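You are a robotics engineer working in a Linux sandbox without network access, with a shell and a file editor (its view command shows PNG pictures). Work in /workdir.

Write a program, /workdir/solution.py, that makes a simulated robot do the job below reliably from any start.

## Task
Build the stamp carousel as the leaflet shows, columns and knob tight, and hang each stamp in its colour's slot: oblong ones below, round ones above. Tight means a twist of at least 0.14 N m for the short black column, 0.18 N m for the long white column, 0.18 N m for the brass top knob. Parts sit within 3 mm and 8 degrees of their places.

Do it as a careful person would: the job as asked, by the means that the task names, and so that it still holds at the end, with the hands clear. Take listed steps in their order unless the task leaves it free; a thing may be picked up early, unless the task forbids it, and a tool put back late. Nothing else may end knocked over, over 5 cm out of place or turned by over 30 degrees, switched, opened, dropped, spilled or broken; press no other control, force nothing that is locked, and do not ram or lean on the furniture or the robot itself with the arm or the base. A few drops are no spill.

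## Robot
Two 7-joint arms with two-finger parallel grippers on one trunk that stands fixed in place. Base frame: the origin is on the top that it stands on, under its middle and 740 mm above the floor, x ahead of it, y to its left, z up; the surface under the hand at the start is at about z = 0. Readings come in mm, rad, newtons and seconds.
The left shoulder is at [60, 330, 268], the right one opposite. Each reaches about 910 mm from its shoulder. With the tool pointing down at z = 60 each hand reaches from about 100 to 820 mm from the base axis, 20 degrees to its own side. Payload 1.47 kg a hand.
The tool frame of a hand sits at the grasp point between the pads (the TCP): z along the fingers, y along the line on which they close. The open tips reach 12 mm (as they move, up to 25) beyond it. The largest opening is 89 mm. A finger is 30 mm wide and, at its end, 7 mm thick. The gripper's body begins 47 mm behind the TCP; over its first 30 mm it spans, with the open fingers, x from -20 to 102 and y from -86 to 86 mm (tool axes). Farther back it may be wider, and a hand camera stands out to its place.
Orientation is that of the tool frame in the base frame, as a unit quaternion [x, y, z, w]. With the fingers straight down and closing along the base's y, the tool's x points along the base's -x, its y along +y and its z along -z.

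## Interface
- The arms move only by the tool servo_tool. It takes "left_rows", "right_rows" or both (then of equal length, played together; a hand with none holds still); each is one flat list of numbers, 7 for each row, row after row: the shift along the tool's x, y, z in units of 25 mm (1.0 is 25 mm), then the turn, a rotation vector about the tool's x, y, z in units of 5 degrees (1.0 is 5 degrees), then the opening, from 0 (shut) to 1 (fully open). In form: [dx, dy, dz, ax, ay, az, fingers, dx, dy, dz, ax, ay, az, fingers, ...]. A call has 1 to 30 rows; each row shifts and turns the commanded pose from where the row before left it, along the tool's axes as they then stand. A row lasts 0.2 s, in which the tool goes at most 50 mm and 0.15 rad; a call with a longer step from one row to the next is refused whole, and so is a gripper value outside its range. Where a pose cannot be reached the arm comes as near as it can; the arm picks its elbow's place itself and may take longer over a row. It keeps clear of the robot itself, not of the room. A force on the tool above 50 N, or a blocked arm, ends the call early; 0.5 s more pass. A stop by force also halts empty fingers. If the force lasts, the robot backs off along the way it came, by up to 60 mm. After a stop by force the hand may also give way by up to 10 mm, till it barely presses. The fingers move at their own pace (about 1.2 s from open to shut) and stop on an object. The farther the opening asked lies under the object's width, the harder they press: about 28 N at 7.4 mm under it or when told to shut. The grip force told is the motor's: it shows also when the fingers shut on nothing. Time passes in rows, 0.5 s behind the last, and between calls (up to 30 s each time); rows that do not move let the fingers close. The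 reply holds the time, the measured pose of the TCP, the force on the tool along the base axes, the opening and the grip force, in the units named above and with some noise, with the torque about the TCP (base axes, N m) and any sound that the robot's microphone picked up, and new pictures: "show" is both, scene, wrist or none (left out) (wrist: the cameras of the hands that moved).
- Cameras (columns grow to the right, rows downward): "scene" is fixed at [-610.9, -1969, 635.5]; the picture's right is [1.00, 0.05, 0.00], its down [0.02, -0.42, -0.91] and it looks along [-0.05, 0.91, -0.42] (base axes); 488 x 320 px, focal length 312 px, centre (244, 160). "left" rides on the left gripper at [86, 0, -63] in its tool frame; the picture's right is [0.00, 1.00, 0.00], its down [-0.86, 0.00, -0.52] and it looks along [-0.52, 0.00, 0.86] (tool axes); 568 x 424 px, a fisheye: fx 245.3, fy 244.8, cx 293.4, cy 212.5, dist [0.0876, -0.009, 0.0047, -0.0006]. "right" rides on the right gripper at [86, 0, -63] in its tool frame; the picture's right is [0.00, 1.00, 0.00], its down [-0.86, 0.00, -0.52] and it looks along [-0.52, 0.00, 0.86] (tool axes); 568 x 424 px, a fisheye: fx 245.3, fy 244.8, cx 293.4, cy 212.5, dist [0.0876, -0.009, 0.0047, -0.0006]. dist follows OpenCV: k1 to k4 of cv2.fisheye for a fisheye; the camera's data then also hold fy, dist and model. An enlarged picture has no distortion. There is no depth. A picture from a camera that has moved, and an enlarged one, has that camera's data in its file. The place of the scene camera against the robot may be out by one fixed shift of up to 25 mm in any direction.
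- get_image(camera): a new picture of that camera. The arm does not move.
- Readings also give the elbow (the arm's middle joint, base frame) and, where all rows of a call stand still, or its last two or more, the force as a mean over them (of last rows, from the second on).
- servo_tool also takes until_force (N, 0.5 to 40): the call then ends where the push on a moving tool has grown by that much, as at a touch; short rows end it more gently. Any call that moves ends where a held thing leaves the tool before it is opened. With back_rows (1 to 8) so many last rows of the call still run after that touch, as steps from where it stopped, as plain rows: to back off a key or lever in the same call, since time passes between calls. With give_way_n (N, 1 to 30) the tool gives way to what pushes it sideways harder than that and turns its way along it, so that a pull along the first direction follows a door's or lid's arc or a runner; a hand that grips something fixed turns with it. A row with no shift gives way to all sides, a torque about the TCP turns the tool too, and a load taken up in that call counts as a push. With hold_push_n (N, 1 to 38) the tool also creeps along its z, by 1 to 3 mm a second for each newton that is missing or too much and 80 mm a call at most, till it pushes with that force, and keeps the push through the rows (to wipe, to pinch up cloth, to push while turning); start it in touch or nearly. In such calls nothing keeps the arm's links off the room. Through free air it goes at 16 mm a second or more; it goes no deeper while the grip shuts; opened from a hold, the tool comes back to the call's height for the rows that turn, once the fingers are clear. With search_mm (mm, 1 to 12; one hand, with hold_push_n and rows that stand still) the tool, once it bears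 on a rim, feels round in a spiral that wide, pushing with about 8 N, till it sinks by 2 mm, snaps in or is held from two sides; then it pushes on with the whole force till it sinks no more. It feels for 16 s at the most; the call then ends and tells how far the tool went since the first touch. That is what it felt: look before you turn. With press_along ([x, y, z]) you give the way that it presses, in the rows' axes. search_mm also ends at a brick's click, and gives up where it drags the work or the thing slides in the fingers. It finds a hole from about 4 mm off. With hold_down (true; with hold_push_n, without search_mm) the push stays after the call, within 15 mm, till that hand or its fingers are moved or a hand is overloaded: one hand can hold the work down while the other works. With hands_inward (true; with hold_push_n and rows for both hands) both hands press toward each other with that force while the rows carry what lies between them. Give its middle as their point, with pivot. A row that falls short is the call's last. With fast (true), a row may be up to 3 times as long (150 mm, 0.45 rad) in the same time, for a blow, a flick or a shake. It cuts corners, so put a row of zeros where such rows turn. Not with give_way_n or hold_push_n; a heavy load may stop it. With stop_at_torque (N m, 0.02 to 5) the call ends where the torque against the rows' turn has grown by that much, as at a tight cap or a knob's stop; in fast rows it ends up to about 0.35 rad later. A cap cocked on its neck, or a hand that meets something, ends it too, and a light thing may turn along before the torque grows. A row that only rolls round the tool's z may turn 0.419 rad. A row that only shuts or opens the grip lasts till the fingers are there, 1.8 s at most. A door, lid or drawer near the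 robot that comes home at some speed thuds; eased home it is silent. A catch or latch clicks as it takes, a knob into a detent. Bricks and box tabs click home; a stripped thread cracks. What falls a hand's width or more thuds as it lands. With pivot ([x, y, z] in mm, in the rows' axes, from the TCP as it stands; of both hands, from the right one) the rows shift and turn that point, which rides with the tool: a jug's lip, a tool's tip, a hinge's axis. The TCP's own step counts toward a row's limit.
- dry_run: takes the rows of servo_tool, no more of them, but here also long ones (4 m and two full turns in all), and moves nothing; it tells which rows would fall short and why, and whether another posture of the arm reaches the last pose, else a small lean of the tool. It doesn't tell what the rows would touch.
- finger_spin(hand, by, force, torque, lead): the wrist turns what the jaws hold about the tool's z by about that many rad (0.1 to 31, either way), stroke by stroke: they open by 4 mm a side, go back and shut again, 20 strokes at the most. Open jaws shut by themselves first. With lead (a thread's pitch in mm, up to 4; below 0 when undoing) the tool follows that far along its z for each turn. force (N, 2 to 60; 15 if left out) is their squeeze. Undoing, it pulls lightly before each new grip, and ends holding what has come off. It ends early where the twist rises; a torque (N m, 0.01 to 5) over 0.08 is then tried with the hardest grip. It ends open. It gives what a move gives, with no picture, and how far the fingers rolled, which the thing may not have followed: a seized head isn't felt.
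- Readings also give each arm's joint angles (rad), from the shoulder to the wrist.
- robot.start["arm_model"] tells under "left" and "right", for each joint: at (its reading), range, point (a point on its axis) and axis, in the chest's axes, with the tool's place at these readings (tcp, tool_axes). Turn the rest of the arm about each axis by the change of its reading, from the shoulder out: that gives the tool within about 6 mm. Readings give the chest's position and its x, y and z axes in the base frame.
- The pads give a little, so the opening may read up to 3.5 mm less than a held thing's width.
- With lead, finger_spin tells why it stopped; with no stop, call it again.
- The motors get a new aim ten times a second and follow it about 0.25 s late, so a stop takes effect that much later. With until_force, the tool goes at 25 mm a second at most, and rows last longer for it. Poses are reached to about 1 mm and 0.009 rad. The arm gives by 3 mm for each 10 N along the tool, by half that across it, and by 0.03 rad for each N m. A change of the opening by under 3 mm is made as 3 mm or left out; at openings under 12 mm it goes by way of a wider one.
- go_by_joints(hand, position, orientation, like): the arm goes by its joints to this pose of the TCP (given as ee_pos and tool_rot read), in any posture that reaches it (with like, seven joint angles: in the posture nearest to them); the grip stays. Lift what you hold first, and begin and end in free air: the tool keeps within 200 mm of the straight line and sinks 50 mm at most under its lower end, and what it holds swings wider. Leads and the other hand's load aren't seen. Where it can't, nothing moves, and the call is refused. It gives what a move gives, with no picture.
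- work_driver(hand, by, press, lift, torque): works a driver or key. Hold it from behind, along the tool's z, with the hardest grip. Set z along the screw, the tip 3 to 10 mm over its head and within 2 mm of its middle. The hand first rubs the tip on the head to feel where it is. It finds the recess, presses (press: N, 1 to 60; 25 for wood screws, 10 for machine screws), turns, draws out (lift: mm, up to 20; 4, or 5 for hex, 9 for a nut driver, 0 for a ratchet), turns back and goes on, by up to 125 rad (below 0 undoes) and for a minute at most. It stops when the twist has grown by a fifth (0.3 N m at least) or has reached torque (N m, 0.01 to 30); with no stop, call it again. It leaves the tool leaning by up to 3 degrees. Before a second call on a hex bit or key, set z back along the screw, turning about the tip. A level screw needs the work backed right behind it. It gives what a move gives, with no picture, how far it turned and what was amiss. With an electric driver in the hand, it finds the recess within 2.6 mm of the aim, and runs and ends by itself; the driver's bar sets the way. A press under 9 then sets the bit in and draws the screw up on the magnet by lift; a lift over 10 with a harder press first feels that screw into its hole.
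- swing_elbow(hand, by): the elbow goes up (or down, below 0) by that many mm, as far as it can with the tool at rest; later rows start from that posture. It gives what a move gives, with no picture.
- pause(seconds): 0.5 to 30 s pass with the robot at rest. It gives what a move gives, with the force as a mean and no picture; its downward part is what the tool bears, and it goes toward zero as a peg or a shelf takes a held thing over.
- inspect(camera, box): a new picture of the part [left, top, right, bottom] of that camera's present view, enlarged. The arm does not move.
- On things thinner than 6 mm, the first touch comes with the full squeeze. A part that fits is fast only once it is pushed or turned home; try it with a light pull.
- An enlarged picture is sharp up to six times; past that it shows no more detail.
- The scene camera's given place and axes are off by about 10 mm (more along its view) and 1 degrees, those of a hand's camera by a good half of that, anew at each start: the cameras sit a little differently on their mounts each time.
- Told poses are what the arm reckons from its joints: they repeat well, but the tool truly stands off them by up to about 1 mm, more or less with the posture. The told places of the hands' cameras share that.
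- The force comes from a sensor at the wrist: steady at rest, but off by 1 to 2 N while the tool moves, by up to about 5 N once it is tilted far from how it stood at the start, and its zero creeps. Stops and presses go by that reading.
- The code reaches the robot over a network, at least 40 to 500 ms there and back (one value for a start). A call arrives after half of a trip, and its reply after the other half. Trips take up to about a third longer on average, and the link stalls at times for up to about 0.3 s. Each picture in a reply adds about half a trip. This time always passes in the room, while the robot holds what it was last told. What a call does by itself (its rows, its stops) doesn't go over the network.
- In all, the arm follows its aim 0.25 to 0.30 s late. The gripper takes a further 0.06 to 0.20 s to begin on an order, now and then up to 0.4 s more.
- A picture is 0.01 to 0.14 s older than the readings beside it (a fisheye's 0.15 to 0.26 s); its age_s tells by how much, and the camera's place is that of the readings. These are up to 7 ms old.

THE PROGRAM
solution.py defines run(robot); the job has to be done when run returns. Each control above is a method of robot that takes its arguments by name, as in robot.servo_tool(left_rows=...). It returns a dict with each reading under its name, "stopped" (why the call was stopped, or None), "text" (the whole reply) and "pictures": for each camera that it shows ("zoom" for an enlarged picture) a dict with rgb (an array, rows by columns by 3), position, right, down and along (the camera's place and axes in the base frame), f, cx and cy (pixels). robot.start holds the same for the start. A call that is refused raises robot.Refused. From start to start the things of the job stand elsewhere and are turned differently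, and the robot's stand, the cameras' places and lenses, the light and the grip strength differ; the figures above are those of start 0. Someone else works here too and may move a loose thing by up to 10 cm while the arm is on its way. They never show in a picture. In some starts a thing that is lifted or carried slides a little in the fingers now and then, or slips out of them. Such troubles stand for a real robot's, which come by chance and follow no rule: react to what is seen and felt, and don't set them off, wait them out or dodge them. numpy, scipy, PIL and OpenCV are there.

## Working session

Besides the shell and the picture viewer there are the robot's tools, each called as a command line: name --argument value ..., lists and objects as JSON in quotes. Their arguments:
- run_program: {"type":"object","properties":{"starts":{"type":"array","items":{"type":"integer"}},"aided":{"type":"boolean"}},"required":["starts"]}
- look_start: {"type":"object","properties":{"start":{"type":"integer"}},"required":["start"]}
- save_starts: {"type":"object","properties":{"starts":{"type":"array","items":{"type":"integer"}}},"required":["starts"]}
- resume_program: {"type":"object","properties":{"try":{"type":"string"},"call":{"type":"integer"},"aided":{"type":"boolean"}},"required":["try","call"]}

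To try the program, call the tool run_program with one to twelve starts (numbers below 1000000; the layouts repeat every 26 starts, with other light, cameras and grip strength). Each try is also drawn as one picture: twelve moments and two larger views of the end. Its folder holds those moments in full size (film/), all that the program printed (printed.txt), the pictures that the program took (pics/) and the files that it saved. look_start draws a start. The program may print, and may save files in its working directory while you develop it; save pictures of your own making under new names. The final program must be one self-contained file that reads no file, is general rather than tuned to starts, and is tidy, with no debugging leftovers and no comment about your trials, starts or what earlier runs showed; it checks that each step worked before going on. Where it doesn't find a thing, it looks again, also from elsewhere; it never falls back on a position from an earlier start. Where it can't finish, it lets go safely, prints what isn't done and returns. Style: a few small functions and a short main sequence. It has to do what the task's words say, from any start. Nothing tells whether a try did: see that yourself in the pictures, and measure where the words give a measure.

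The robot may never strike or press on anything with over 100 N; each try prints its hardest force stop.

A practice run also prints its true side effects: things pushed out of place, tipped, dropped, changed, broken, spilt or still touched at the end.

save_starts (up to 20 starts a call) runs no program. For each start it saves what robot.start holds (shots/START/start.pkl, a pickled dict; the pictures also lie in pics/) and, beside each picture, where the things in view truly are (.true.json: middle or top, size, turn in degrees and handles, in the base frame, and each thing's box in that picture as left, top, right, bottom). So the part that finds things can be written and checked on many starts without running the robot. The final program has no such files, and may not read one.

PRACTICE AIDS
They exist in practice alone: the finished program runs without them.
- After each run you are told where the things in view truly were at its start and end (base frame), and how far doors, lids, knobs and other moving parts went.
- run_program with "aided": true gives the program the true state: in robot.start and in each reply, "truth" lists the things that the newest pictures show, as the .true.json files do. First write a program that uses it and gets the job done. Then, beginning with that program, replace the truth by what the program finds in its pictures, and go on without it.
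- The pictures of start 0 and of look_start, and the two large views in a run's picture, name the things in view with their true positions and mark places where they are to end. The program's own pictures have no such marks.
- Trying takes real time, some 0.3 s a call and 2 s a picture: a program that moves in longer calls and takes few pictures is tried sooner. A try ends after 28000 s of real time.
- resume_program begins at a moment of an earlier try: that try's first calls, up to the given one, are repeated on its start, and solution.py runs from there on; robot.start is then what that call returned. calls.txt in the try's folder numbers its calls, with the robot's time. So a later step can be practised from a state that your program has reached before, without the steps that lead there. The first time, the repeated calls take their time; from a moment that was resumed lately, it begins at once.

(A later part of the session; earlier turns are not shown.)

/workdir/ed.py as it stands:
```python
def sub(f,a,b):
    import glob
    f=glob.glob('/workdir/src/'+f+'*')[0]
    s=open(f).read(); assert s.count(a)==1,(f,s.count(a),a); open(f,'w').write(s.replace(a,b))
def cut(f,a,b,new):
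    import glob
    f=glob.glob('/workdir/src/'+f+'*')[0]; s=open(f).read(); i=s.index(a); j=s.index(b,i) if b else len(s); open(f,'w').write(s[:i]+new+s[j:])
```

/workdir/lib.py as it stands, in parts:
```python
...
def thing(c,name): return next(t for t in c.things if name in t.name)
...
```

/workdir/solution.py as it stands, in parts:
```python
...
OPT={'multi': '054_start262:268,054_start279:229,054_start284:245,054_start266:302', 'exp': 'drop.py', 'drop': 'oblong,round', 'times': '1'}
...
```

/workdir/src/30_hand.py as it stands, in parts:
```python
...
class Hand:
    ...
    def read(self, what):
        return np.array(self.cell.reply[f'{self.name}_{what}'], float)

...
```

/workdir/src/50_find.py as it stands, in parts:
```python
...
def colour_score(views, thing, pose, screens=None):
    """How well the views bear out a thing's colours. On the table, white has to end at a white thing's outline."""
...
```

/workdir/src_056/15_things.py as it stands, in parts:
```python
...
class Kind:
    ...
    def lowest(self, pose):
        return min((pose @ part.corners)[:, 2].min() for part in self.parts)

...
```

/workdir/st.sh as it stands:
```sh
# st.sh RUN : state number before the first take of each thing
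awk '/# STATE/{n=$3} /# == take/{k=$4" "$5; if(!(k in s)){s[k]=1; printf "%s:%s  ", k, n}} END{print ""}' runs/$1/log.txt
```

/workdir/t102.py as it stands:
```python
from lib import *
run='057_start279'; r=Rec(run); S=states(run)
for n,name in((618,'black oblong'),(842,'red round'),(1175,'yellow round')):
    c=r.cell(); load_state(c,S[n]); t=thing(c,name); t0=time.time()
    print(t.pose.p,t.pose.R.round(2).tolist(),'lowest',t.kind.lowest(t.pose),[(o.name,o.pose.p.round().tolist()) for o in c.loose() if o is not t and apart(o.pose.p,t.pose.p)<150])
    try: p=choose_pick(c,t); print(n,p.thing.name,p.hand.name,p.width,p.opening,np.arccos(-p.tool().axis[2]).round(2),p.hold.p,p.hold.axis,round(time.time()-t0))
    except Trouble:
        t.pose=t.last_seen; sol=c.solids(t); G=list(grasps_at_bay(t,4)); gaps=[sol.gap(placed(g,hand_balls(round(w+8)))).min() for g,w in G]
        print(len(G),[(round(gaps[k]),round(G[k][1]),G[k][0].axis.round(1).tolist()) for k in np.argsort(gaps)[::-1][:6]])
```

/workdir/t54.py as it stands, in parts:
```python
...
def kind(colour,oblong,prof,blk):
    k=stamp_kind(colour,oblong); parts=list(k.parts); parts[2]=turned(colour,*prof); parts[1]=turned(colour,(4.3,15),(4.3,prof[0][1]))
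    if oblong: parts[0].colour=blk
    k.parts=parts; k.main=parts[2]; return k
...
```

```bash
cd /workdir; python3 bx.py >/dev/null; time python3 t102.py; cat bx.py; cat drop.py; cat t99.py
```

```text
[249.  -24.1   7.6] [[-0.0, -0.02, -1.0], [0.03, -1.0, 0.02], [-1.0, -0.03, 0.0]] lowest -3.180374422622341 []
0 []
[313.8 -31.4   0. ] [[1.0, 0.0, 0.0], [0.0, 1.0, 0.0], [0.0, 0.0, 1.0]] lowest 0.0 []
144 [(0, 22, [0.0, 0.8, -0.5]), (-2, 22, [0.0, 0.7, -0.7]), (-3, 22, [-0.0, 0.6, -0.8]), (-4, 22, [-0.0, 0.3, -0.9]), (-4, 22, [0.2, 0.8, -0.5]), (-5, 22, [-0.2, 0.8, -0.5])]
[323.7 156.7   0. ] [[1.0, 0.0, 0.0], [0.0, 1.0, 0.0], [0.0, 0.0, 1.0]] lowest 0.0 []
144 [(-2, 22, [0.0, -0.8, -0.5]), (-3, 22, [0.0, -0.7, -0.7]), (-4, 22, [-0.2, -0.8, -0.5]), (-4, 22, [-0.2, -0.7, -0.7]), (-4, 22, [-0.0, -0.6, -0.8]), (-4, 22, [-0.1, -0.5, -0.8])]
import sys,glob,pickle,json
# usage: bx.py [stop=NAME] [run=RUN call=N] [multi=RUN:N,RUN:N] [exp=FILE] [final=1]
o=dict(a.split('=') for a in sys.argv[1:])
src=''.join(open(f).read() for f in sorted(glob.glob('src/*.py')))
if 'final' in o: open('solution.py','w').write(src); sys.exit()
if 'run' in o: o['multi']=o['run']+':'+o['call']
S={}
for item in o['multi'].split(',') if 'multi' in o else ():
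    run,n=item.split(':'); d=sorted(glob.glob('runs/'+run))[-1]; state=pickle.load(open(d+'/states.pkl','rb'))[int(n)]
    rec=[r[2] for r in pickle.load(open(d+'/rec.pkl','rb')) if not isinstance(r[2],str)]
    start=json.loads(json.dumps({k:rec[0][k] for k in('arm_model','chest position')},default=lambda a:a.tolist()))
    r=next(r for r in rec[int(n)::-1] if 'left_ee_pos' in r); S[(r['t'],*map(float,r['left_ee_pos']),*map(float,r['right_ee_pos']))]=state,start
open('solution.py','w').write(src+open('devlog.py').read()+f'STOP={o.get("stop")!r}\nSTATES={S!r}\nOPT={o!r}\n'+open('body.py').read()+(open(o['exp']).read() if 'exp' in o else ''))

# ======== experiment: let things go on the way to their seats
_seat=seat; _dropped={}; _rng=np.random.default_rng(int(_time.time()))
def seat(cell,hand,posture,above):
    t=hand.load
    if _dropped.get(t.name,0)>=int(OPT.get('times',1)) or not any(w in t.name for w in OPT['drop'].split(',')): return _seat(cell,hand,posture,above)
    _dropped[t.name]=_dropped.get(t.name,0)+1
    hand.other.park(); hand.travel(posture,above); way=way_in(t); tool=above-way[0]; u=_rng.random()
    if t.hangs: shift=way[0] if u<.4 else way[1]+(way[0]-way[1])*_rng.random() if u<.6 else way[1]*[1-.5*(u-.6)/.4,1-.5*(u-.6)/.4,1]
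    else: shift=way[0]*(1 if u<.6 else .6)+_rng.normal(0,1.5 if u>.3 else 15,3)*[1,1,0]
    hand.slide(tool+shift); ROBOT.note('DROP',t.name,shift)
    hand.grip(hand.width+6); hand.grip(0)
_search2=search
def _truth(name):
    for n,a,r in ROBOT.rec[::-1]:
        t=isinstance(r,dict) and r.get('truth'); t=t['things'] if isinstance(t,dict) else t or []
        for q in t:
            if q['name'].replace('slotted ','')==name: return q
_locate=locate
def locate(cell,thing):
    try: _locate(cell,thing)
    except Trouble:
        if not thing.hangs: raise
        thing.pose=Pose([2000,0,0]); thing.seated=True
    finally:
        q=_truth(thing.name)
        if q: _b.print('TRUTH',thing.name,'r=%.0f z=%.0f tilt %.0f'%(apart(np.array(q['centre'],float),cell.base.pose.p),q['centre'][2],q['tilt']),'found' if thing.pose and thing.pose.p[0]<1000 else 'NOT')
_see_to=see_to
def see_to(cell,thing):
    if not _see_to(cell,thing) and thing.hangs:
        _b.print('GAVE UP',thing.name); thing.pose=Pose([2000,0,0]); thing.seated=True
    return thing.seated
# share of stamps near the finished carousel that can be picked
from t12 import *
rng=np.random.default_rng(int(sys.argv[1])); rows=[]
for n in map(int,sys.argv[2:]):
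    m,c=setup(n); t0=time.time()
    for k in range(16):
        for t in c.things[1:]: t.pose=t.place; t.seated=t.tight=True
        t=thing(c,'green round' if k%4 else 'green oblong'); t.seated=False; t.pose=None
        if t.keyed:
            for u in c.things[12:]: u.pose=None; u.seated=False
        rest=t.kind.rests[0 if k%8<3 else 1]
        while True:
            a=rng.uniform(0,7) if not t.keyed else np.radians(45)+rng.normal(0,.5)
            p=upright(c.middle+rng.uniform(80,115)*heading(a),rng.uniform(0,7))@(rest-(rest@[0,0,32])*[1,1,0])
            if c.solids().gap(placed(p,t.kind.balls)).min()>0.5: break
        t.pose=p; c.verdicts={}
        a=plan_pick(c,t,ANY_GRASP[1:]); b=a or plan_pick(c,t,LAST_GRASP); mid=p@[0,0,32]-c.middle
        if not a: print(n,t.name[6:11],'stand' if p.axis[2]>.9 else 'lie%4.0f'%np.degrees(wrap(bearing(p.axis)-bearing(mid))),'r%.0f b%.0f'%(np.hypot(*mid[:2]),np.degrees(bearing(mid))),'FAIL' if not b else f'w{b.width:.0f} open {b.opening} lean {np.arccos(-b.tool().axis[2]):.1f}',flush=True)
        rows.append((bool(a),bool(b)))
print(len(rows),np.mean(rows,0).round(2).tolist())
real	0m5.819s
user	0m5.915s
sys	0m0.068s
```

```bash
cd /workdir; cat > e.py <<'E'
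from ed import sub
sub('60','if rise < 11:','if rise < 14:')
sub('50',"""    return quality * colour_score(views, thing, pose, screens), pose
""","""    return quality * colour_score(views, thing, pose, screens), pose + max(0, -thing.kind.lowest(pose)) * Z
""")
E
PYTHONPATH=. python3 e.py; python3 bx.py; sed -i 's/t0=time.time()$/t0=time.time(); t.pose=t.pose+max(0,-t.kind.lowest(t.pose))*Z/' t102.py; python3 t102.py; grep -n "def rests\|rests=" src/15*
```

```text
[249.  -24.1  10.8] [[-0.0, -0.02, -1.0], [0.03, -1.0, 0.02], [-1.0, -0.03, 0.0]] lowest 0.0 []
618 black oblong stamp right 41.89526968806577 54 0.47 [ 8.9  0.  25.5] [-0.9  0.  -0.5] 0
[313.8 -31.4   0. ] [[1.0, 0.0, 0.0], [0.0, 1.0, 0.0], [0.0, 0.0, 1.0]] lowest 0.0 []
842 red round stamp right 26.999999999973 39 0.8 [-18.5   0.   24.1] [ 0.7  0.  -0.7] 2
[323.7 156.7   0. ] [[1.0, 0.0, 0.0], [0.0, 1.0, 0.0], [0.0, 0.0, 1.0]] lowest 0.0 []
1175 yellow round stamp left 26.999999999973 39 0.8 [-18.5  -0.   24.1] [ 0.7  0.  -0.7] 2
29:    def __init__(self, parts, main, tips, width, marks=(), notches=(), labels=(), sides=(), rests=(Pose(),), turns=1):
46:    def rests_as_usual(self, pose):
69:                rests=[Pose(12.6 * Z, LYING), Pose()])
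96:                rests=[Pose(), *lying], turns=24 if oblong else 1)
102:            sides=(-6,), rests=[Pose(), Pose(16 * Z, LYING)])
130:    def rests_on(self, other):
```

```bash
cd /workdir; cat body.py; cat devlog.py | head -80; ls runs | tail -5; ls runs/057_start279
```

```text
import builtins as _b
_states={}
def _P(p): return None if p is None else (p.p.tolist(),p.R.tolist())
def _U(p): return None if p is None else Pose(p[0],np.array(p[1]))
def dump(c):
    return dict(middle=c.middle.tolist(),leaflet=None if c.leaflet is None else c.leaflet.tolist(),shaken=c.shaken,wound=float(c.wound),
      things=[(_P(t.pose),_P(t.last_seen),bool(t.seated),bool(t.tight),float(t.label)) for t in c.things],
      hands=[(h.bias.tolist(),h.mount.tolist(),h.table_colour.tolist(),_P(h.aim),float(h.opening),h.load and c.things.index(h.load),_P(h.hold),h.rest.tolist()) for h in c.hands])
def undump(c,s):
    c.middle=np.array(s['middle']); c.leaflet=np.array(s.get('leaflet') or c.middle+[219,-20,0]); c.shaken=s["shaken"]; c.wound=s.get("wound",0)
    for t,(a,b,d,e,f) in zip(c.things,s['things']): t.pose,t.last_seen,t.seated,t.tight,t.label=_U(a),_U(b),d,e,f
    for h,(a,b,tc,d,e,f,g,i) in zip(c.hands,s['hands']):
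        h.bias,h.mount,h.table_colour,h.aim,h.opening,h.load,h.hold,h.rest=np.array(a),np.array(b),np.float32(tc),_U(d),e,f and c.things[f],_U(g),np.array(i)
def _hook(robot):
    G=globals(); note=robot.note; quiet=[0]
    def step(name,text):
        f=G[name]
        def g(*a):
            note('==',name,text(*a)); return f(*a)
        G[name]=g
    step('take',lambda c,p:f'{p.thing.name} {p.hand.name} at {p.thing.pose.p} open {p.opening} hold axis {p.hold.axis.round(2).tolist()} d {np.degrees(p.hold.inverse().yaw):.0f}')
    for n in('hand_over','set_down','seat'): step(n,lambda c,h,*a:f'{h.load.name} {h.name}')
    step('locate',lambda c,t:t.name); step('find_label',lambda c,t:t.name); step('check_seat',lambda c,h,t:t.name)
    step('set_right',lambda c,p,*a:f'{p.thing.name} {p.hand.name} hold axis {p.hold.axis.round(2).tolist()} d {np.degrees(p.hold.inverse().yaw):.0f}')
    for n in('find_carousel','check_all','leave','back_off'): step(n,lambda c:'')
    for n in('candidates','base_in'):
        def hush(*a,f=G[n]):
            quiet[0]+=1
            try: return f(*a)
            finally: quiet[0]-=1
        G[n]=hush
    f0=fit
    def fit_(views,thing,pose,screens,freedom,axes=np.eye(3),*a,**k):
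        p,q=f0(views,thing,pose,screens,freedom,axes,*a,**k)
        if not quiet[0]:
            m=thing.kind.main.middle
            note(f'fit {_sys._getframe(1).f_code.co_name} {thing.name} q{q:.2f} d{(p@m-pose@m)@axes} w{np.degrees(rotvec(p.R@pose.R.T)@axes)} at{p.p}')
            _states[robot.n,len(_states)]=('fit',_sys._getframe(1).f_code.co_name,thing.name,_P(pose),_P(p),q,robot.npic,dump(views[0].hand.cell))
        return p,q
    G['fit']=fit_
    h0=check_hold
    def check_hold_(cell,view,hand):
        a=hand.hold; d=dump(cell); quiet[0]+=1
        try: h0(cell,view,hand)
        finally: quiet[0]-=1
        b=hand.hold; t=hand.load; m=t.kind.main.middle; q=f0([view],t,hand.pose@b,cell.screens(t),IN_HAND,hand.pose.R,(1.5,))[1]
        note(f'fit check_hold {t.name} q{q:.2f} d{b@m-a@m} w{np.degrees(rotvec(b.R@a.R.T))} at{(hand.pose@b).p}')
        _states[robot.n,len(_states)]=('fit','check_hold',t.name,_P(hand.pose@a),_P(hand.pose@b),q,robot.npic,d)
    G['check_hold']=check_hold_
    s0=search
    def search_(cell,views,lowest):
        lost=cell.lost(); finds=s0(cell,views,lowest); len(lost)>5 and note('leaflet',cell.leaflet is not None and cell.leaflet-cell.middle)
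        for t in lost: note('search',t.name,'LOST' if not t.pose else f'{t.pose.p} ax{t.pose.axis} yaw {np.degrees(t.pose.yaw):.0f} lab {t.label:.1f}',' '.join('%.2f%s'%(r,'*' if t.pose and apart(p.p,t.pose.p)<1e-6 else '') for r,th,p in sorted(finds,key=lambda f:-f[0]) if th is t))
        return finds
    G['search']=search_
    a0=advance
    def advance_(cell,thing):
        _states[robot.n]=dump(cell); note('STATE',robot.n); t0=_time.process_time()
        if thing.name==STOP: raise SystemExit
        a0(cell,thing)
    G['advance']=advance_
    def print_(*a,**k):
        if k: return _b.print(*a,**k)
        _b.print(f'[{robot.n}]',*a); note('!!',*a); quiet.append(str(a))
        if sum('nowhere' in x for x in quiet[1:])>5: raise SystemExit
    G['print']=print_
_run=run
def run(robot):
    r=robot.start; STATE=None
    if STATES:
        STATE,START=STATES[min(STATES,key=lambda k:np.abs(np.r_[r.get('t',0),r['left_ee_pos'],r['right_ee_pos']]-k).sum())]
        robot.start=dict(START,**robot.start)
    globals()['ROBOT']=robot=Logged(robot)
    _hook(robot)
    if STATE: globals()['survey']=lambda cell:undump(cell,STATE)
    try: _run(robot)
    except SystemExit: pass
    except Exception as e: robot.note(_tb.format_exc()); _b.print('CRASH',repr(e)[:200])
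    finally: robot.close(); _pickle.dump(_states,open('states.pkl','wb'))


# ======== development only
import time as _time, pickle as _pickle, sys as _sys, json as _json, traceback as _tb
np.set_printoptions(precision=1, suppress=True, linewidth=200)
class Logged:
    def __init__(s, robot, n0=0):
        s.r=robot; s.start=robot.start; s.Refused=robot.Refused; s.n=n0; s.f=open('log.txt','w'); s.t0=_time.time(); s.npic=0
        s.rec=[('start',{},{a:b for a,b in robot.start.items() if a!='pictures'})]
    def note(s,*a):
        print('#',*a,file=s.f,flush=True)
    def __getattr__(s,name):
        def f(**k):
            hands=[h for h in('left','right') if h+'_rows' in k or k.get('hand')==h or k.get('camera')==h]
            arg={a:b for a,b in k.items() if a not in('left_rows','right_rows','hand','orientation','camera','like')}
            if 'position' in arg: arg['position']=[round(v,1) for v in arg['position']]
            for h in hands:
                if h+'_rows' in k:
                    r=np.array(k[h+'_rows']).reshape(-1,7); arg['n']=len(r); arg['d']=(r[:,:3].sum(0)*25).round(1).tolist(); arg['o']=round(float(r[-1,6])*88.8)
                    if np.abs(r[:,3:6].sum(0)).max()>.1: arg['w']=(r[:,3:6].sum(0)*5).round(0).tolist()
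            try: r=getattr(s.r,name)(**k)
            except s.Refused as e:
                print('REFUSED',name,hands,arg,np.round(k.get('like',[]),2).tolist(),e,file=s.f,flush=True); s.rec.append((name,k,str(e))); raise
            s.n+=1
            s.rec.append((name,k,{a:b for a,b in r.items() if a!='pictures'}|{'pictures':{c:{a:b for a,b in p.items() if a!='rgb'} for c,p in (r.get('pictures') or {}).items()}}))
            extra=[l.replace('the commanded pose now lies on the row\'s line, as far along as the tool got','').replace('the force on the tool changed by as much as was asked','TOUCH') for l in r['text'].split('\n') if not l.startswith(('left_','right_','t:','chest','head','taken')) and 'joints allow' not in l]
            line=f"{s.n} {r.get('t','')} {name} {''.join(h[0].upper() for h in hands)} {arg if arg else ''}"
            if r.get('pictures'): s.npic+=1; line+=f' pic{s.npic}'
            elif 'left_ee_pos' in r and name!='pause':
                for h in hands or ('left','right'):
                    line+=f" p{r[h+'_ee_pos']} F{r[h+'_contact_force']} T{r[h+'_ft_torque']} w{r[h+'_grip_width']}"
                    if name=='go_by_joints': line+=' dq%.2f'%np.abs(np.array(k['like'])-r[h+'_joint angles']).max()
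                    if name in('go_by_joints','finger_spin'): line+=f" j{np.round(r[h+'_joint angles'],2).tolist()}"
            if name!='pause': print(line.replace("'",'').replace(', ',','),*extra,file=s.f,flush=True)
            return r
        return f
    def close(s):
        _pickle.dump(s.rec,open('rec.pkl','wb')); s.note('real time %.0f'%(_time.time()-s.t0))
054_start283
054_start284
055_start263
056_start263
057_start279
calls.txt
film
film.png
log.txt
pics
printed.txt
rec.pkl
solution.py
states.pkl
```

```bash
cd /workdir; python3 - <<'E'
s=open('body.py').read()
s=s.replace("""    G['advance']=advance_
""","""    G['advance']=advance_
    st0=see_to; done=[0]
    def see_to_(cell,thing):
        was=thing.seated; ok=st0(cell,thing); done[0]+=not was
        if done[0]>=int(OPT.get('count',999)): _b.print('STOP after',thing.name,ok); raise SystemExit
        return ok
    G['see_to']=see_to_
""")
open('body.py','w').write(s)
E
python3 bx.py multi=057_start279:618,057_start279:842,057_start279:1175,057_start279:1444,054_start263:847,054_start273:388 count=1; sh st.sh 054_start273 | tail -5
```

```text
short black:58  brass knob:155  large disc:173  long white:196  red oblong:254  orange oblong:368  
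```

resume_program --try "057_start279" --call 847

```text
start 279: the program ran to its end; ended at 1729 s after 72 calls; force stops 0; side effects: none; picture: runs/058_start279/film.png
truly, at the start (base frame, mm): large slotted disc middle [320.0, 341.0, 8.0], turned -88.0 degrees; red oblong stamp middle [400.0, -101.0, 33.0], turned -117.0 degrees; orange oblong stamp middle [449.0, -215.0, 33.0], turned -160.0 degrees; yellow oblong stamp middle [259.0, -413.0, 33.0], turned -95.0 degrees; green oblong stamp middle [170.0, 2.0, 33.0], turned 25.0 degrees; teal oblong stamp middle [229.0, -203.0, 33.0], turned -117.0 degrees; blue oblong stamp middle [438.0, 148.0, 33.0], turned 174.0 degrees; purple oblong stamp middle [302.0, -136.0, 33.0], turned -70.0 degrees; black oblong stamp middle [348.0, -62.0, 33.0], turned 87.0 degrees; small slotted disc middle [590.0, 414.0, 8.0], turned -8.0 degrees; red round stamp middle [520.0, -265.0, 33.0], turned 124.0 degrees; white round stamp middle [405.0, -446.0, 33.0], turned 8.0 degrees; green round stamp middle [195.0, -263.0, 33.0], turned 150.0 degrees; yellow round stamp middle [210.0, -84.0, 33.0], turned -140.0 degrees; blue round stamp middle [267.0, -261.0, 33.0], turned 68.0 degrees; black round stamp middle [156.0, -146.0, 33.0], turned 90.0 degrees
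truly, at the end (base frame, mm): large slotted disc middle [317.0, 62.0, 94.0], turned -90.0 degrees; red oblong stamp middle [318.0, -12.0, 79.0], turned -1.0 degrees; orange oblong stamp middle [370.0, 9.0, 79.0], turned 44.0 degrees; yellow oblong stamp middle [392.0, 63.0, 79.0], turned 90.0 degrees; green oblong stamp middle [369.0, 115.0, 79.0], turned 132.0 degrees; blue oblong stamp middle [265.0, 115.0, 79.0], turned -135.0 degrees; purple oblong stamp middle [243.0, 63.0, 79.0], turned -90.0 degrees; black oblong stamp middle [266.0, 9.0, 79.0], turned -45.0 degrees; small slotted disc middle [590.0, 414.0, 8.0], turned -8.0 degrees; red round stamp middle [520.0, -265.0, 33.0], turned 124.0 degrees; green round stamp middle [195.0, -263.0, 33.0], turned 150.0 degrees; yellow round stamp middle [467.0, -138.0, 33.0], turned -173.0 degrees; blue round stamp middle [267.0, -261.0, 33.0], turned 68.0 degrees; black round stamp middle [156.0, -146.0, 33.0], turned 90.0 degrees; short black column middle [318.0, 62.0, 67.0], turned 149.0 degrees; long white column middle [318.0, 62.0, 151.0], turned 122.0 degrees
STOP after black oblong stamp True
```

```bash
cd /workdir; ls runs | tail -3; grep -n "^#" runs/058_start279/log.txt | cut -c1-170 | head -50
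```

```text
056_start263
057_start279
058_start279
1:# STATE 0
2:# == take black oblong stamp right at [249.  -24.1   7.6] open 75 hold axis [0.0, -1.0, -0.0] d -123
7:# fit check_target black oblong stamp q0.85 d[-0.   1.8  0. ] w[-0. -0. -0.] at[248.9 -22.3   7.6]
11:# fit check_target black oblong stamp q0.82 d[ 0.3 -1.1  0. ] w[ 0.  -0.   0.8] at[249.2 -22.7   7.6]
14:# STATE 11
15:# == set_down black oblong stamp right
18:# fit check_hold black oblong stamp q0.43 d[ 0.  -0.4  0. ] w[0.  0.1 0. ] at[126.6 -34.2  95.6]
23:# STATE 18
24:# == take black oblong stamp right at [126.7 -33.5  10.8] open 60 hold axis [-1.0, -0.0, -0.0] d -178
28:# fit check_target black oblong stamp q0.64 d[2.1 1.  0. ] w[0.  0.  0.1] at[128.7 -32.6  10.8]
32:# fit check_target black oblong stamp q0.62 d[-0.6  1.1  0. ] w[-0.  -0.  -0.7] at[128.7 -31.2  10.8]
36:# STATE 29
37:# == hand_over black oblong stamp right
41:# fit check_hold black oblong stamp q0.49 d[ 0.  -0.2  0. ] w[0.1 0.  0. ] at[410.6 -96.9 152.4]
49:# STATE 40
50:# == set_down black oblong stamp left
53:# fit check_hold black oblong stamp q0.71 d[ 0. -0.  0.] w[ 0.   0.  -1.6] at[ 267.3 -137.5   85.7]
58:# STATE 47
59:# == take black oblong stamp right at [ 267.2 -137.1    0. ] open 40 hold axis [-0.0, -0.0, -1.0] d 0
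65:# fit check_target black oblong stamp q0.88 d[1.1 0.3 0. ] w[0.  0.  0.3] at[ 268.4 -136.8    0. ]
69:# fit check_target black oblong stamp q0.92 d[0.5 0.4 0. ] w[0.  0.  1.1] at[ 268.9 -136.4    0. ]
72:# STATE 59
73:# == seat black oblong stamp right
76:# fit check_hold black oblong stamp q0.67 d[0. 0. 0.] w[ 0.   0.  -0.2] at[240.3 -13.9  91. ]
77:# fit check_carousel large disc q0.64 d[-0.9 -0.7  0. ] w[0.  0.  0.1] at[315.8  62.6  86. ]
85:# == check_seat black oblong stamp
88:# fit find_on_carousel black oblong stamp q0.66 d[-1.7  0.2 -0.3] w[0.  0.  0.1] at[264.4   9.7  45.7]
89:# real time 96
```

resume_program --try "057_start279" --call 1071

```text
start 279: the program ran to its end; ended at 2254 s after 45 calls; force stops 0; side effects: none; picture: runs/059_start279/film.png
truly, at the start (base frame, mm): large slotted disc middle [320.0, 341.0, 8.0], turned -88.0 degrees; red oblong stamp middle [400.0, -101.0, 33.0], turned -117.0 degrees; orange oblong stamp middle [449.0, -215.0, 33.0], turned -160.0 degrees; yellow oblong stamp middle [259.0, -413.0, 33.0], turned -95.0 degrees; green oblong stamp middle [170.0, 2.0, 33.0], turned 25.0 degrees; teal oblong stamp middle [229.0, -203.0, 33.0], turned -117.0 degrees; blue oblong stamp middle [438.0, 148.0, 33.0], turned 174.0 degrees; purple oblong stamp middle [302.0, -136.0, 33.0], turned -70.0 degrees; black oblong stamp middle [348.0, -62.0, 33.0], turned 87.0 degrees; small slotted disc middle [590.0, 414.0, 8.0], turned -8.0 degrees; red round stamp middle [520.0, -265.0, 33.0], turned 124.0 degrees; white round stamp middle [405.0, -446.0, 33.0], turned 8.0 degrees; green round stamp middle [195.0, -263.0, 33.0], turned 150.0 degrees; yellow round stamp middle [210.0, -84.0, 33.0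], turned -140.0 degrees; blue round stamp middle [267.0, -261.0, 33.0], turned 68.0 degrees; black round stamp middle [156.0, -146.0, 33.0], turned 90.0 degrees
truly, at the end (base frame, mm): large slotted disc middle [317.0, 62.0, 94.0], turned -91.0 degrees; red oblong stamp middle [315.0, -12.0, 79.0], turned -2.0 degrees; orange oblong stamp middle [369.0, 8.0, 79.0], turned 41.0 degrees; yellow oblong stamp middle [391.0, 61.0, 79.0], turned 89.0 degrees; green oblong stamp middle [371.0, 113.0, 79.0], turned 130.0 degrees; teal oblong stamp middle [320.0, 136.0, 79.0], turned 177.0 degrees; blue oblong stamp middle [266.0, 115.0, 79.0], turned -138.0 degrees; purple oblong stamp middle [243.0, 64.0, 79.0], turned -92.0 degrees; black oblong stamp middle [263.0, 11.0, 79.0], turned -47.0 degrees; small slotted disc middle [318.0, 62.0, 184.0], turned -95.0 degrees; red round stamp middle [314.0, 13.0, 169.0], turned -112.0 degrees; white round stamp middle [405.0, -446.0, 33.0], turned 8.0 degrees; green round stamp middle [195.0, -263.0, 33.0], turned 150.0 degrees; yellow round stamp middle [467.0, -138.0, 33.0], turned -173.0 degrees; blue round stamp middle [267.0, -261.0, 33.0], turned 68.0 degrees; black round stamp middle [156.0, -146.0, 33.0], turned 90.0 degrees
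STOP after red round stamp True
```

resume_program --try "057_start279" --call 1404

```text
start 279: the program ran to its end; ended at 2793 s after 49 calls; force stops 0; side effects: none; picture: runs/060_start279/film.png
truly, at the start (base frame, mm): large slotted disc middle [320.0, 341.0, 8.0], turned -88.0 degrees; red oblong stamp middle [400.0, -101.0, 33.0], turned -117.0 degrees; orange oblong stamp middle [449.0, -215.0, 33.0], turned -160.0 degrees; yellow oblong stamp middle [259.0, -413.0, 33.0], turned -95.0 degrees; green oblong stamp middle [170.0, 2.0, 33.0], turned 25.0 degrees; teal oblong stamp middle [229.0, -203.0, 33.0], turned -117.0 degrees; blue oblong stamp middle [438.0, 148.0, 33.0], turned 174.0 degrees; purple oblong stamp middle [302.0, -136.0, 33.0], turned -70.0 degrees; black oblong stamp middle [348.0, -62.0, 33.0], turned 87.0 degrees; small slotted disc middle [590.0, 414.0, 8.0], turned -8.0 degrees; red round stamp middle [520.0, -265.0, 33.0], turned 124.0 degrees; white round stamp middle [405.0, -446.0, 33.0], turned 8.0 degrees; green round stamp middle [195.0, -263.0, 33.0], turned 150.0 degrees; yellow round stamp middle [210.0, -84.0, 33.0], turned -140.0 degrees; blue round stamp middle [267.0, -261.0, 33.0], turned 68.0 degrees; black round stamp middle [156.0, -146.0, 33.0], turned 90.0 degrees
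truly, at the end (base frame, mm): large slotted disc middle [317.0, 62.0, 94.0], turned -90.0 degrees; red oblong stamp middle [315.0, -12.0, 79.0], turned -2.0 degrees; orange oblong stamp middle [369.0, 10.0, 79.0], turned 60.0 degrees; yellow oblong stamp middle [391.0, 61.0, 79.0], turned 88.0 degrees; green oblong stamp middle [370.0, 114.0, 79.0], turned 122.0 degrees; teal oblong stamp middle [318.0, 136.0, 79.0], turned 175.0 degrees; blue oblong stamp middle [265.0, 115.0, 79.0], turned -137.0 degrees; purple oblong stamp middle [242.0, 63.0, 79.0], turned -91.0 degrees; small slotted disc middle [317.0, 62.0, 184.0], turned -94.0 degrees; red round stamp middle [315.0, -32.0, 33.0], turned 27.0 degrees; white round stamp middle [358.0, 35.0, 169.0], turned 10.0 degrees; green round stamp middle [365.0, 85.0, 169.0], turned -1.0 degrees; yellow round stamp middle [322.0, 111.0, 169.0], turned 56.0 degrees; blue round stamp middle [267.0, -261.0, 33.0], turned 68.0 degrees; black round stamp middle [156.0, -146.0, 33.0], turned 90.0 degrees; short black column middle [317.0, 62.0, 67.0], turned 149.0 degrees
truly, parts that move: first tall cupboard door turns from 0 (shut) to 90 (open) degrees: 0 at the start, 0 to 0 on the way, 0 at the end
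STOP after yellow round stamp True
```

resume_program --try "057_start279" --call 1673

```text
start 279: the program ran to its end; ended at 3187 s after 34 calls; force stops 0; side effects: none; picture: runs/061_start279/film.png
truly, at the start (base frame, mm): large slotted disc middle [320.0, 341.0, 8.0], turned -88.0 degrees; red oblong stamp middle [400.0, -101.0, 33.0], turned -117.0 degrees; orange oblong stamp middle [449.0, -215.0, 33.0], turned -160.0 degrees; yellow oblong stamp middle [259.0, -413.0, 33.0], turned -95.0 degrees; green oblong stamp middle [170.0, 2.0, 33.0], turned 25.0 degrees; teal oblong stamp middle [229.0, -203.0, 33.0], turned -117.0 degrees; blue oblong stamp middle [438.0, 148.0, 33.0], turned 174.0 degrees; purple oblong stamp middle [302.0, -136.0, 33.0], turned -70.0 degrees; black oblong stamp middle [348.0, -62.0, 33.0], turned 87.0 degrees; small slotted disc middle [590.0, 414.0, 8.0], turned -8.0 degrees; red round stamp middle [520.0, -265.0, 33.0], turned 124.0 degrees; white round stamp middle [405.0, -446.0, 33.0], turned 8.0 degrees; green round stamp middle [195.0, -263.0, 33.0], turned 150.0 degrees; yellow round stamp middle [210.0, -84.0, 33.0], turned -140.0 degrees; blue round stamp middle [267.0, -261.0, 33.0], turned 68.0 degrees; black round stamp middle [156.0, -146.0, 33.0], turned 90.0 degrees
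truly, at the end (base frame, mm): large slotted disc middle [317.0, 62.0, 94.0], turned -91.0 degrees; red oblong stamp middle [315.0, -12.0, 79.0], turned -2.0 degrees; orange oblong stamp middle [369.0, 8.0, 79.0], turned 60.0 degrees; yellow oblong stamp middle [392.0, 60.0, 79.0], turned 88.0 degrees; blue oblong stamp middle [266.0, 116.0, 79.0], turned -137.0 degrees; purple oblong stamp middle [243.0, 64.0, 79.0], turned -91.0 degrees; black oblong stamp middle [263.0, 11.0, 79.0], turned -47.0 degrees; small slotted disc middle [318.0, 62.0, 184.0], turned -95.0 degrees; red round stamp middle [315.0, -32.0, 33.0], turned 27.0 degrees; white round stamp middle [359.0, 33.0, 169.0], turned 10.0 degrees; green round stamp middle [362.0, 83.0, 169.0], turned -2.0 degrees; blue round stamp middle [278.0, 90.0, 169.0], turned -62.0 degrees; black round stamp middle [274.0, 40.0, 169.0], turned -174.0 degrees; long white column middle [318.0, 62.0, 151.0], turned 112.0 degrees; brass top knob middle [318.0, 62.0, 207.0], turned -31.0 degrees; carousel foot middle [318.0, 62.0, 17.0], turned -90.0 degrees
truly, parts that move: first tall cupboard door turns from 0 (shut) to 90 (open) degrees: 0 at the start, 0 to 0 on the way, 0 at the end
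STOP after black round stamp True
```

resume_program --try "054_start273" --call 388

```text
start 273: the program ran to its end; ended at 1181 s after 177 calls; force stops 0; side effects: none; picture: runs/062_start273/film.png
truly, at the start (base frame, mm): large slotted disc middle [230.0, 209.0, 8.0], turned 176.0 degrees; red oblong stamp middle [167.0, -450.0, 33.0], turned 122.0 degrees; orange oblong stamp middle [453.0, 2.0, 33.0], turned 131.0 degrees; yellow oblong stamp middle [421.0, -240.0, 33.0], turned 116.0 degrees; green oblong stamp middle [232.0, -610.0, 33.0], turned -147.0 degrees; teal oblong stamp middle [272.0, -398.0, 33.0], turned -103.0 degrees; blue oblong stamp middle [454.0, -386.0, 33.0], turned 35.0 degrees; purple oblong stamp middle [224.0, -205.0, 33.0], turned -109.0 degrees; black oblong stamp middle [556.0, -439.0, 33.0], turned 81.0 degrees; small slotted disc middle [585.0, 270.0, 8.0], turned -15.0 degrees; red round stamp middle [488.0, -187.0, 33.0], turned 170.0 degrees; white round stamp middle [328.0, -366.0, 33.0], turned -43.0 degrees; green round stamp middle [100.0, -487.0, 33.0], turned -136.0 degrees; yellow round stamp middle [454.0, -298.0, 33.0], turned -90.0 degrees; blue round stamp middle [245.0, -480.0, 33.0], turned -159.0 degrees; black round stamp middle [248.0, -279.0, 33.0], turned 112.0 degrees
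truly, at the end (base frame, mm): large slotted disc middle [315.0, -91.0, 94.0], turned -87.0 degrees; red oblong stamp middle [319.0, -165.0, 79.0], turned 4.0 degrees; orange oblong stamp middle [359.0, -147.0, 19.0], turned 60.0 degrees; yellow oblong stamp middle [417.0, 111.0, 33.0], turned 142.0 degrees; green oblong stamp middle [232.0, -610.0, 33.0], turned -147.0 degrees; teal oblong stamp middle [272.0, -398.0, 33.0], turned -103.0 degrees; blue oblong stamp middle [454.0, -386.0, 33.0], turned 35.0 degrees; purple oblong stamp middle [224.0, -205.0, 33.0], turned -109.0 degrees; black oblong stamp middle [556.0, -439.0, 33.0], turned 81.0 degrees; small slotted disc middle [585.0, 270.0, 8.0], turned -15.0 degrees; red round stamp middle [488.0, -187.0, 33.0], turned 170.0 degrees; white round stamp middle [328.0, -366.0, 33.0], turned -43.0 degrees; green round stamp middle [100.0, -487.0, 33.0], turned -136.0 degrees; yellow round stamp middle [454.0, -298.0, 33.0], turned -90.0 degrees; blue round stamp middle [245.0, -480.0, 33.0], turned -159.0 degrees; black round stamp middle [248.0, -279.0, 33.0], turned 112.0 degrees
[68] Trying again: the fingers touched something on their way to the orange oblong stamp.
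[76] Trying again: the fingers touched something on their way to the orange oblong stamp.
[84] Trying again: the fingers touched something on their way to the orange oblong stamp.
[91] Trying again: the fingers touched something on their way to the orange oblong stamp.
[98] Trying again: the fingers touched something on their way to the orange oblong stamp.
[106] Trying again: the fingers touched something on their way to the orange oblong stamp.
[113] Trying again: the fingers touched something on their way to the orange oblong stamp.
[121] Trying again: the fingers touched something on their way to the orange oblong stamp.
[129] Trying again: the fingers touched something on their way to the orange oblong stamp.
[137] Trying again: the fingers touched something on their way to the orange oblong stamp.
[144] Trying again: the fingers touched something on their way to the orange oblong stamp.
[152] Trying again: the fingers touched something on their way to the orange oblong stamp.
[160] Trying again: the fingers touched something on their way to the orange oblong stamp.
[168] Trying again: the fingers touched something on their way to the orange oblong stamp.
[176] Trying again: the fingers touched something on their way to the orange oblong stamp.
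STOP after orange oblong stamp False
```

```bash
cd /workdir; python3 bx.py multi=054_start263:847
```

```text
(no output)
```

resume_program --try "054_start263" --call 847

```text
start 263: the program ran to its end; ended at 2099 s after 202 calls; force stops 0; side effects: none; picture: runs/063_start263/film.png
truly, at the start (base frame, mm): large slotted disc middle [280.0, 373.0, 8.0], turned 74.0 degrees; red oblong stamp middle [361.0, -93.0, 33.0], turned -75.0 degrees; orange oblong stamp middle [268.0, -167.0, 33.0], turned 162.0 degrees; yellow oblong stamp middle [319.0, -413.0, 33.0], turned 85.0 degrees; green oblong stamp middle [340.0, -312.0, 33.0], turned 104.0 degrees; teal oblong stamp middle [493.0, 58.0, 33.0], turned 85.0 degrees; blue oblong stamp middle [442.0, 8.0, 33.0], turned -5.0 degrees; purple oblong stamp middle [112.0, -54.0, 33.0], turned 121.0 degrees; black oblong stamp middle [363.0, -209.0, 33.0], turned -56.0 degrees; small slotted disc middle [482.0, 594.0, 8.0], turned -73.0 degrees; red round stamp middle [458.0, -341.0, 33.0], turned -102.0 degrees; white round stamp middle [504.0, -135.0, 33.0], turned -171.0 degrees; green round stamp middle [294.0, -102.0, 33.0], turned -175.0 degrees; yellow round stamp middle [295.0, -21.0, 33.0], turned -68.0 degrees; blue round stamp middle [163.0, 152.0, 33.0], turned -87.0 degrees; black round stamp middle [118.0, 84.0, 33.0], turned 179.0 degrees
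truly, at the end (base frame, mm): large slotted disc middle [318.0, 112.0, 94.0], turned -91.0 degrees; red oblong stamp middle [316.0, 38.0, 79.0], turned -1.0 degrees; orange oblong stamp middle [369.0, 58.0, 79.0], turned 44.0 degrees; yellow oblong stamp middle [392.0, 111.0, 79.0], turned 88.0 degrees; green oblong stamp middle [372.0, 164.0, 79.0], turned 132.0 degrees; teal oblong stamp middle [319.0, 186.0, 79.0], turned 177.0 degrees; blue oblong stamp middle [266.0, 165.0, 79.0], turned -137.0 degrees; purple oblong stamp middle [244.0, 114.0, 79.0], turned -92.0 degrees; black oblong stamp middle [264.0, 61.0, 79.0], turned -47.0 degrees; small slotted disc middle [318.0, 111.0, 184.0], turned -94.0 degrees; red round stamp middle [314.0, 62.0, 169.0], turned -68.0 degrees; white round stamp middle [359.0, 84.0, 169.0], turned -118.0 degrees; green round stamp middle [363.0, 133.0, 169.0], turned 177.0 degrees; yellow round stamp middle [323.0, 161.0, 169.0], turned -19.0 degrees; blue round stamp middle [277.0, 138.0, 169.0], turned -121.0 degrees; black round stamp middle [273.0, 91.0, 169.0], turned 139.0 degrees
truly, parts that move: first tall cupboard door turns from 0 (shut) to 90 (open) degrees: 0 at the start, 0 to 0 on the way, 0 at the end
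[89] Trying again: the orange oblong stamp does not seem to sit right.
[202] The carousel is built and all stamps hang in their slots.
```

```bash
cd /workdir; sed -n 1,200p runs/062_start273/log.txt | grep -n -v go_by_joints | grep -v "^.*get_image" | cut -c1-260 | sed -n 1,60p
```

```text
1:# STATE 0
2:# == locate orange oblong stamp
13:# fit find_on_carousel orange oblong stamp q0.21 d[-0.4 -0.2 -0.1] w[ 0.   0.  -1.6] at[ 391.4 -166.4   45.9]
14:# fit settle orange oblong stamp q0.35 d[ 1.6 -1.1  0. ] w[ 0.   0.  -2.4] at[ 360.9 -146.1   12. ]
15:# fit settle orange oblong stamp q0.40 d[ 0.4 -3.3  0. ] w[  0.    0.  -19.8] at[ 374.7 -158.4   12. ]
16:# fit settle orange oblong stamp q0.41 d[-2.9 -1.5  0.2] w[ -1.2  -4.9 -15.9] at[ 375.6 -158.2   12.4]
17:# fit settle orange oblong stamp q0.40 d[3.9 1.4 0. ] w[0.  0.  2.5] at[ 363.2 -158.6   12. ]
18:# fit settle orange oblong stamp q0.37 d[ 4.4  0.3 -1.2] w[ 4.4  0.1 -3.7] at[ 363.8 -155.7   11. ]
19:# fit settle orange oblong stamp q0.35 d[ 1.5 -1.9  0. ] w[ 0.  0. -1.] at[ 378.2 -165.6   22. ]
20:# fit settle orange oblong stamp q0.31 d[-3.1 -0.2  0. ] w[ 0.   0.  -0.1] at[ 343.1 -138.9   22. ]
21:# fit settle orange oblong stamp q0.32 d[-3.9  0.2 -4.5] w[ 0.2  2.9 -3.2] at[ 342.1 -136.9   15.5]
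22:# fit settle orange oblong stamp q0.36 d[-5.   1.8  0. ] w[0.  0.  1.2] at[ 377.4 -164.8   35.5]
23:# fit settle orange oblong stamp q0.32 d[-3.   1.3  0. ] w[-0.  -0.  -2.7] at[ 340.1 -135.8   35.5]
24:# fit settle orange oblong stamp q0.39 d[  1.1 -10.2  -1.8] w[-8.  -2.2  2.6] at[ 339.  -133.8   18.9]
25:# fit settle orange oblong stamp q0.11 d[-2.5 -1.7  0. ] w[ 0.   0.  10.1] at[346.7 -71.4  89. ]
26:# fit settle orange oblong stamp q0.13 d[-0.2  0.5 -6.5] w[-5.3  3.9  8.6] at[345.7 -74.3  82.8]
27:# fit settle orange oblong stamp q0.10 d[-1.6 -0.5  0. ] w[0.  0.  0.2] at[ 392.8 -104.8   89. ]
28:# fit settle orange oblong stamp q0.15 d[ 4.   0.9 -8.3] w[ 0.2 10.2 -0.4] at[ 389.2 -103.1   81.5]
29:# fit settle orange oblong stamp q0.13 d[-0.9 -1.4  0. ] w[0.  0.  2.6] at[343.4 -91.1  89. ]
30:# fit settle orange oblong stamp q0.17 d[-5.4 -0.7  2.8] w[-4.5 -5.3  2.8] at[343.8 -94.4  92.2]
31:# fit settle orange oblong stamp q0.08 d[-1.2 -0.6  0. ] w[0.  0.  3.6] at[ 374.  -123.8   99. ]
32:# fit settle orange oblong stamp q0.12 d[-9.9 -1.7  2. ] w[ 6.7 -9.9 -2.9] at[ 372.  -123.1   98.3]
33:# fit settle orange oblong stamp q0.12 d[-0.2 -0.2  0. ] w[ 0.   0.  -6.1] at[355.  -87.7  99. ]
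34:# fit settle orange oblong stamp q0.14 d[-5.8 -0.2 -1.6] w[-5.1 -9.1 -0.1] at[354.4 -86.4 101.5]
35:# fit settle orange oblong stamp q0.10 d[-1.9  2.1  0. ] w[0.  0.  3.5] at[ 265.2 -116.2   99. ]
36:# fit settle orange oblong stamp q0.12 d[ 1.1 -1.6 -1.4] w[  4.8  -5.2 -15.2] at[ 266.1 -117.3  105.3]
37:# fit settle orange oblong stamp q0.11 d[-5.4  1.7  0. ] w[-0.  0.  8.] at[ 356.4 -164.1  112.5]
38:# fit settle orange oblong stamp q0.12 d[ 3.1 -8.   1.8] w[ -0.    4.5 -12.2] at[ 355.7 -166.2  104.7]
39:# fit settle orange oblong stamp q0.10 d[-1.   0.4  0. ] w[-0.  -0.  -1.8] at[ 307.1 -107.3  112.5]
40:# fit settle orange oblong stamp q0.12 d[ 0.5 -4.3 -0.9] w[-8.1 -4.5  8.3] at[ 307.4 -103.2  101.5]
41:# fit settle orange oblong stamp q0.09 d[1.6 2.1 0. ] w[-0. -0. -3.] at[ 293.2 -159.   112.5]
42:# fit settle orange oblong stamp q0.09 d[ 0.6 -2.4  2.5] w[ 1.3 -1.5 11.5] at[ 293.4 -159.6  110.9]
43:# fit settle orange oblong stamp q0.14 d[0.7 2.1 0. ] w[ 0.   0.  -1.4] at[ 351.2 -150.8  119.8]
44:# fit settle orange oblong stamp q0.15 d[ 1.6 -0.7  1.5] w[-2.3  1.7 -2.4] at[ 351.1 -149.9  120.1]
45:# search orange oblong stamp LOST 0.21 0.15 0.14 0.12 0.11 0.11 0.11 0.10 0.10 0.09 0.09 0.07 0.07 0.06 0.06 0.06 0.06 0.06 0.05 0.05 0.05 0.05 0.05 0.04 0.04 0.04 0.04 0.03 0.03 0.03 0.03 0.00 0.00 0.00 0.00 0.00 0.00 0.00 0.00 0.00
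58:# fit find_on_carousel orange oblong stamp q0.18 d[-0.5 -0.4 -0.2] w[ 0.   0.  -2.2] at[ 391.2 -166.5   45.8]
59:# fit settle orange oblong stamp q0.32 d[ 1.1 -0.8  0. ] w[0.  0.  7.8] at[ 360.4 -160.8   12. ]
60:# fit settle orange oblong stamp q0.32 d[-0.3  0.4 -2.7] w[ 3.  -3.3  1.2] at[ 362.1 -156.9    9.4]
61:# fit settle orange oblong stamp q0.28 d[-0.  -1.2  0. ] w[0.  0.  2.4] at[ 359.3 -146.2   12. ]
62:# fit settle orange oblong stamp q0.31 d[ 0.2 -0.  -1.7] w[1.6 1.2 5.2] at[ 358.3 -143.6   10.3]
63:# fit settle orange oblong stamp q0.31 d[-0.   1.4  0. ] w[ 0.   0.  -0.7] at[ 334.3 -138.6   12. ]
64:# fit settle orange oblong stamp q0.33 d[-2.6  1.7  0. ] w[0.  0.  2.5] at[ 314.2 -145.6   22. ]
65:# fit settle orange oblong stamp q0.36 d[-2.1 -3.1 -3.1] w[ 3.6 -1.  -7.3] at[ 313.8 -145.1   21. ]
66:# fit settle orange oblong stamp q0.36 d[ 0.6 -3.5  0. ] w[ 0.   0.  -6.8] at[ 320.2 -112.    22. ]
67:# fit settle orange oblong stamp q0.60 d[-5.5  7.5  0. ] w[ 0.   0.  -7.6] at[ 299.5 -100.5   22. ]
68:# fit settle orange oblong stamp q0.34 d[-4.2 -1.1  0. ] w[-0.  -0.  -9.3] at[ 322.4 -113.5   35.5]
69:# fit settle orange oblong stamp q0.34 d[-4.7 -4.5  0. ] w[  0.   -0.  -11.1] at[ 304.  -119.6   35.5]
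70:# fit settle orange oblong stamp q0.35 d[-0.7 -3.5  0. ] w[-0.   0.  -4.3] at[ 328.3 -134.5   35.5]
71:# fit settle orange oblong stamp q0.12 d[-2.8  3.7  0. ] w[ 0.   0.  -8.5] at[ 337.3 -166.1   89. ]
72:# fit settle orange oblong stamp q0.13 d[ 1.2  2.6 -0.6] w[ 3.9  6.5 -7.4] at[ 335.5 -163.2   88.8]
73:# fit settle orange oblong stamp q0.10 d[-1.6 -0.5  0. ] w[0.  0.  0.2] at[ 392.8 -104.8   89. ]
74:# fit settle orange oblong stamp q0.15 d[ 4.   0.9 -8.3] w[ 0.2 10.2 -0.4] at[ 389.2 -103.1   81.5]
75:# fit settle orange oblong stamp q0.13 d[-0.9 -1.4  0. ] w[0.  0.  2.6] at[343.4 -91.1  89. ]
76:# fit settle orange oblong stamp q0.17 d[-5.4 -0.7  2.8] w[-4.5 -5.3  2.8] at[343.8 -94.4  92.2]
77:# fit settle orange oblong stamp q0.15 d[ 2.5 -0.6  0. ] w[0.  0.  2.9] at[362.7 -78.3  99. ]
78:# fit settle orange oblong stamp q0.13 d[ 0.4 -1.8 -0.6] w[1.1 3.9 0. ] at[363.8 -78.   95.9]
79:# fit settle orange oblong stamp q0.10 d[-2.7 -1.   0. ] w[0.  0.  1.5] at[ 330.1 -179.6   99. ]
80:# fit settle orange oblong stamp q0.12 d[ 5.9  1.7 -1.8] w[  1.1   5.7 -12.9] at[ 333.2 -181.1   99.8]
81:# fit settle orange oblong stamp q0.11 d[1.1 7.3 0. ] w[ 0.   0.  -2.3] at[309.8 -56.6  99. ]
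82:# fit settle orange oblong stamp q0.12 d[-1. -0.  0.] w[0.  0.  2.2] at[338.5 -89.7 112.5]
```

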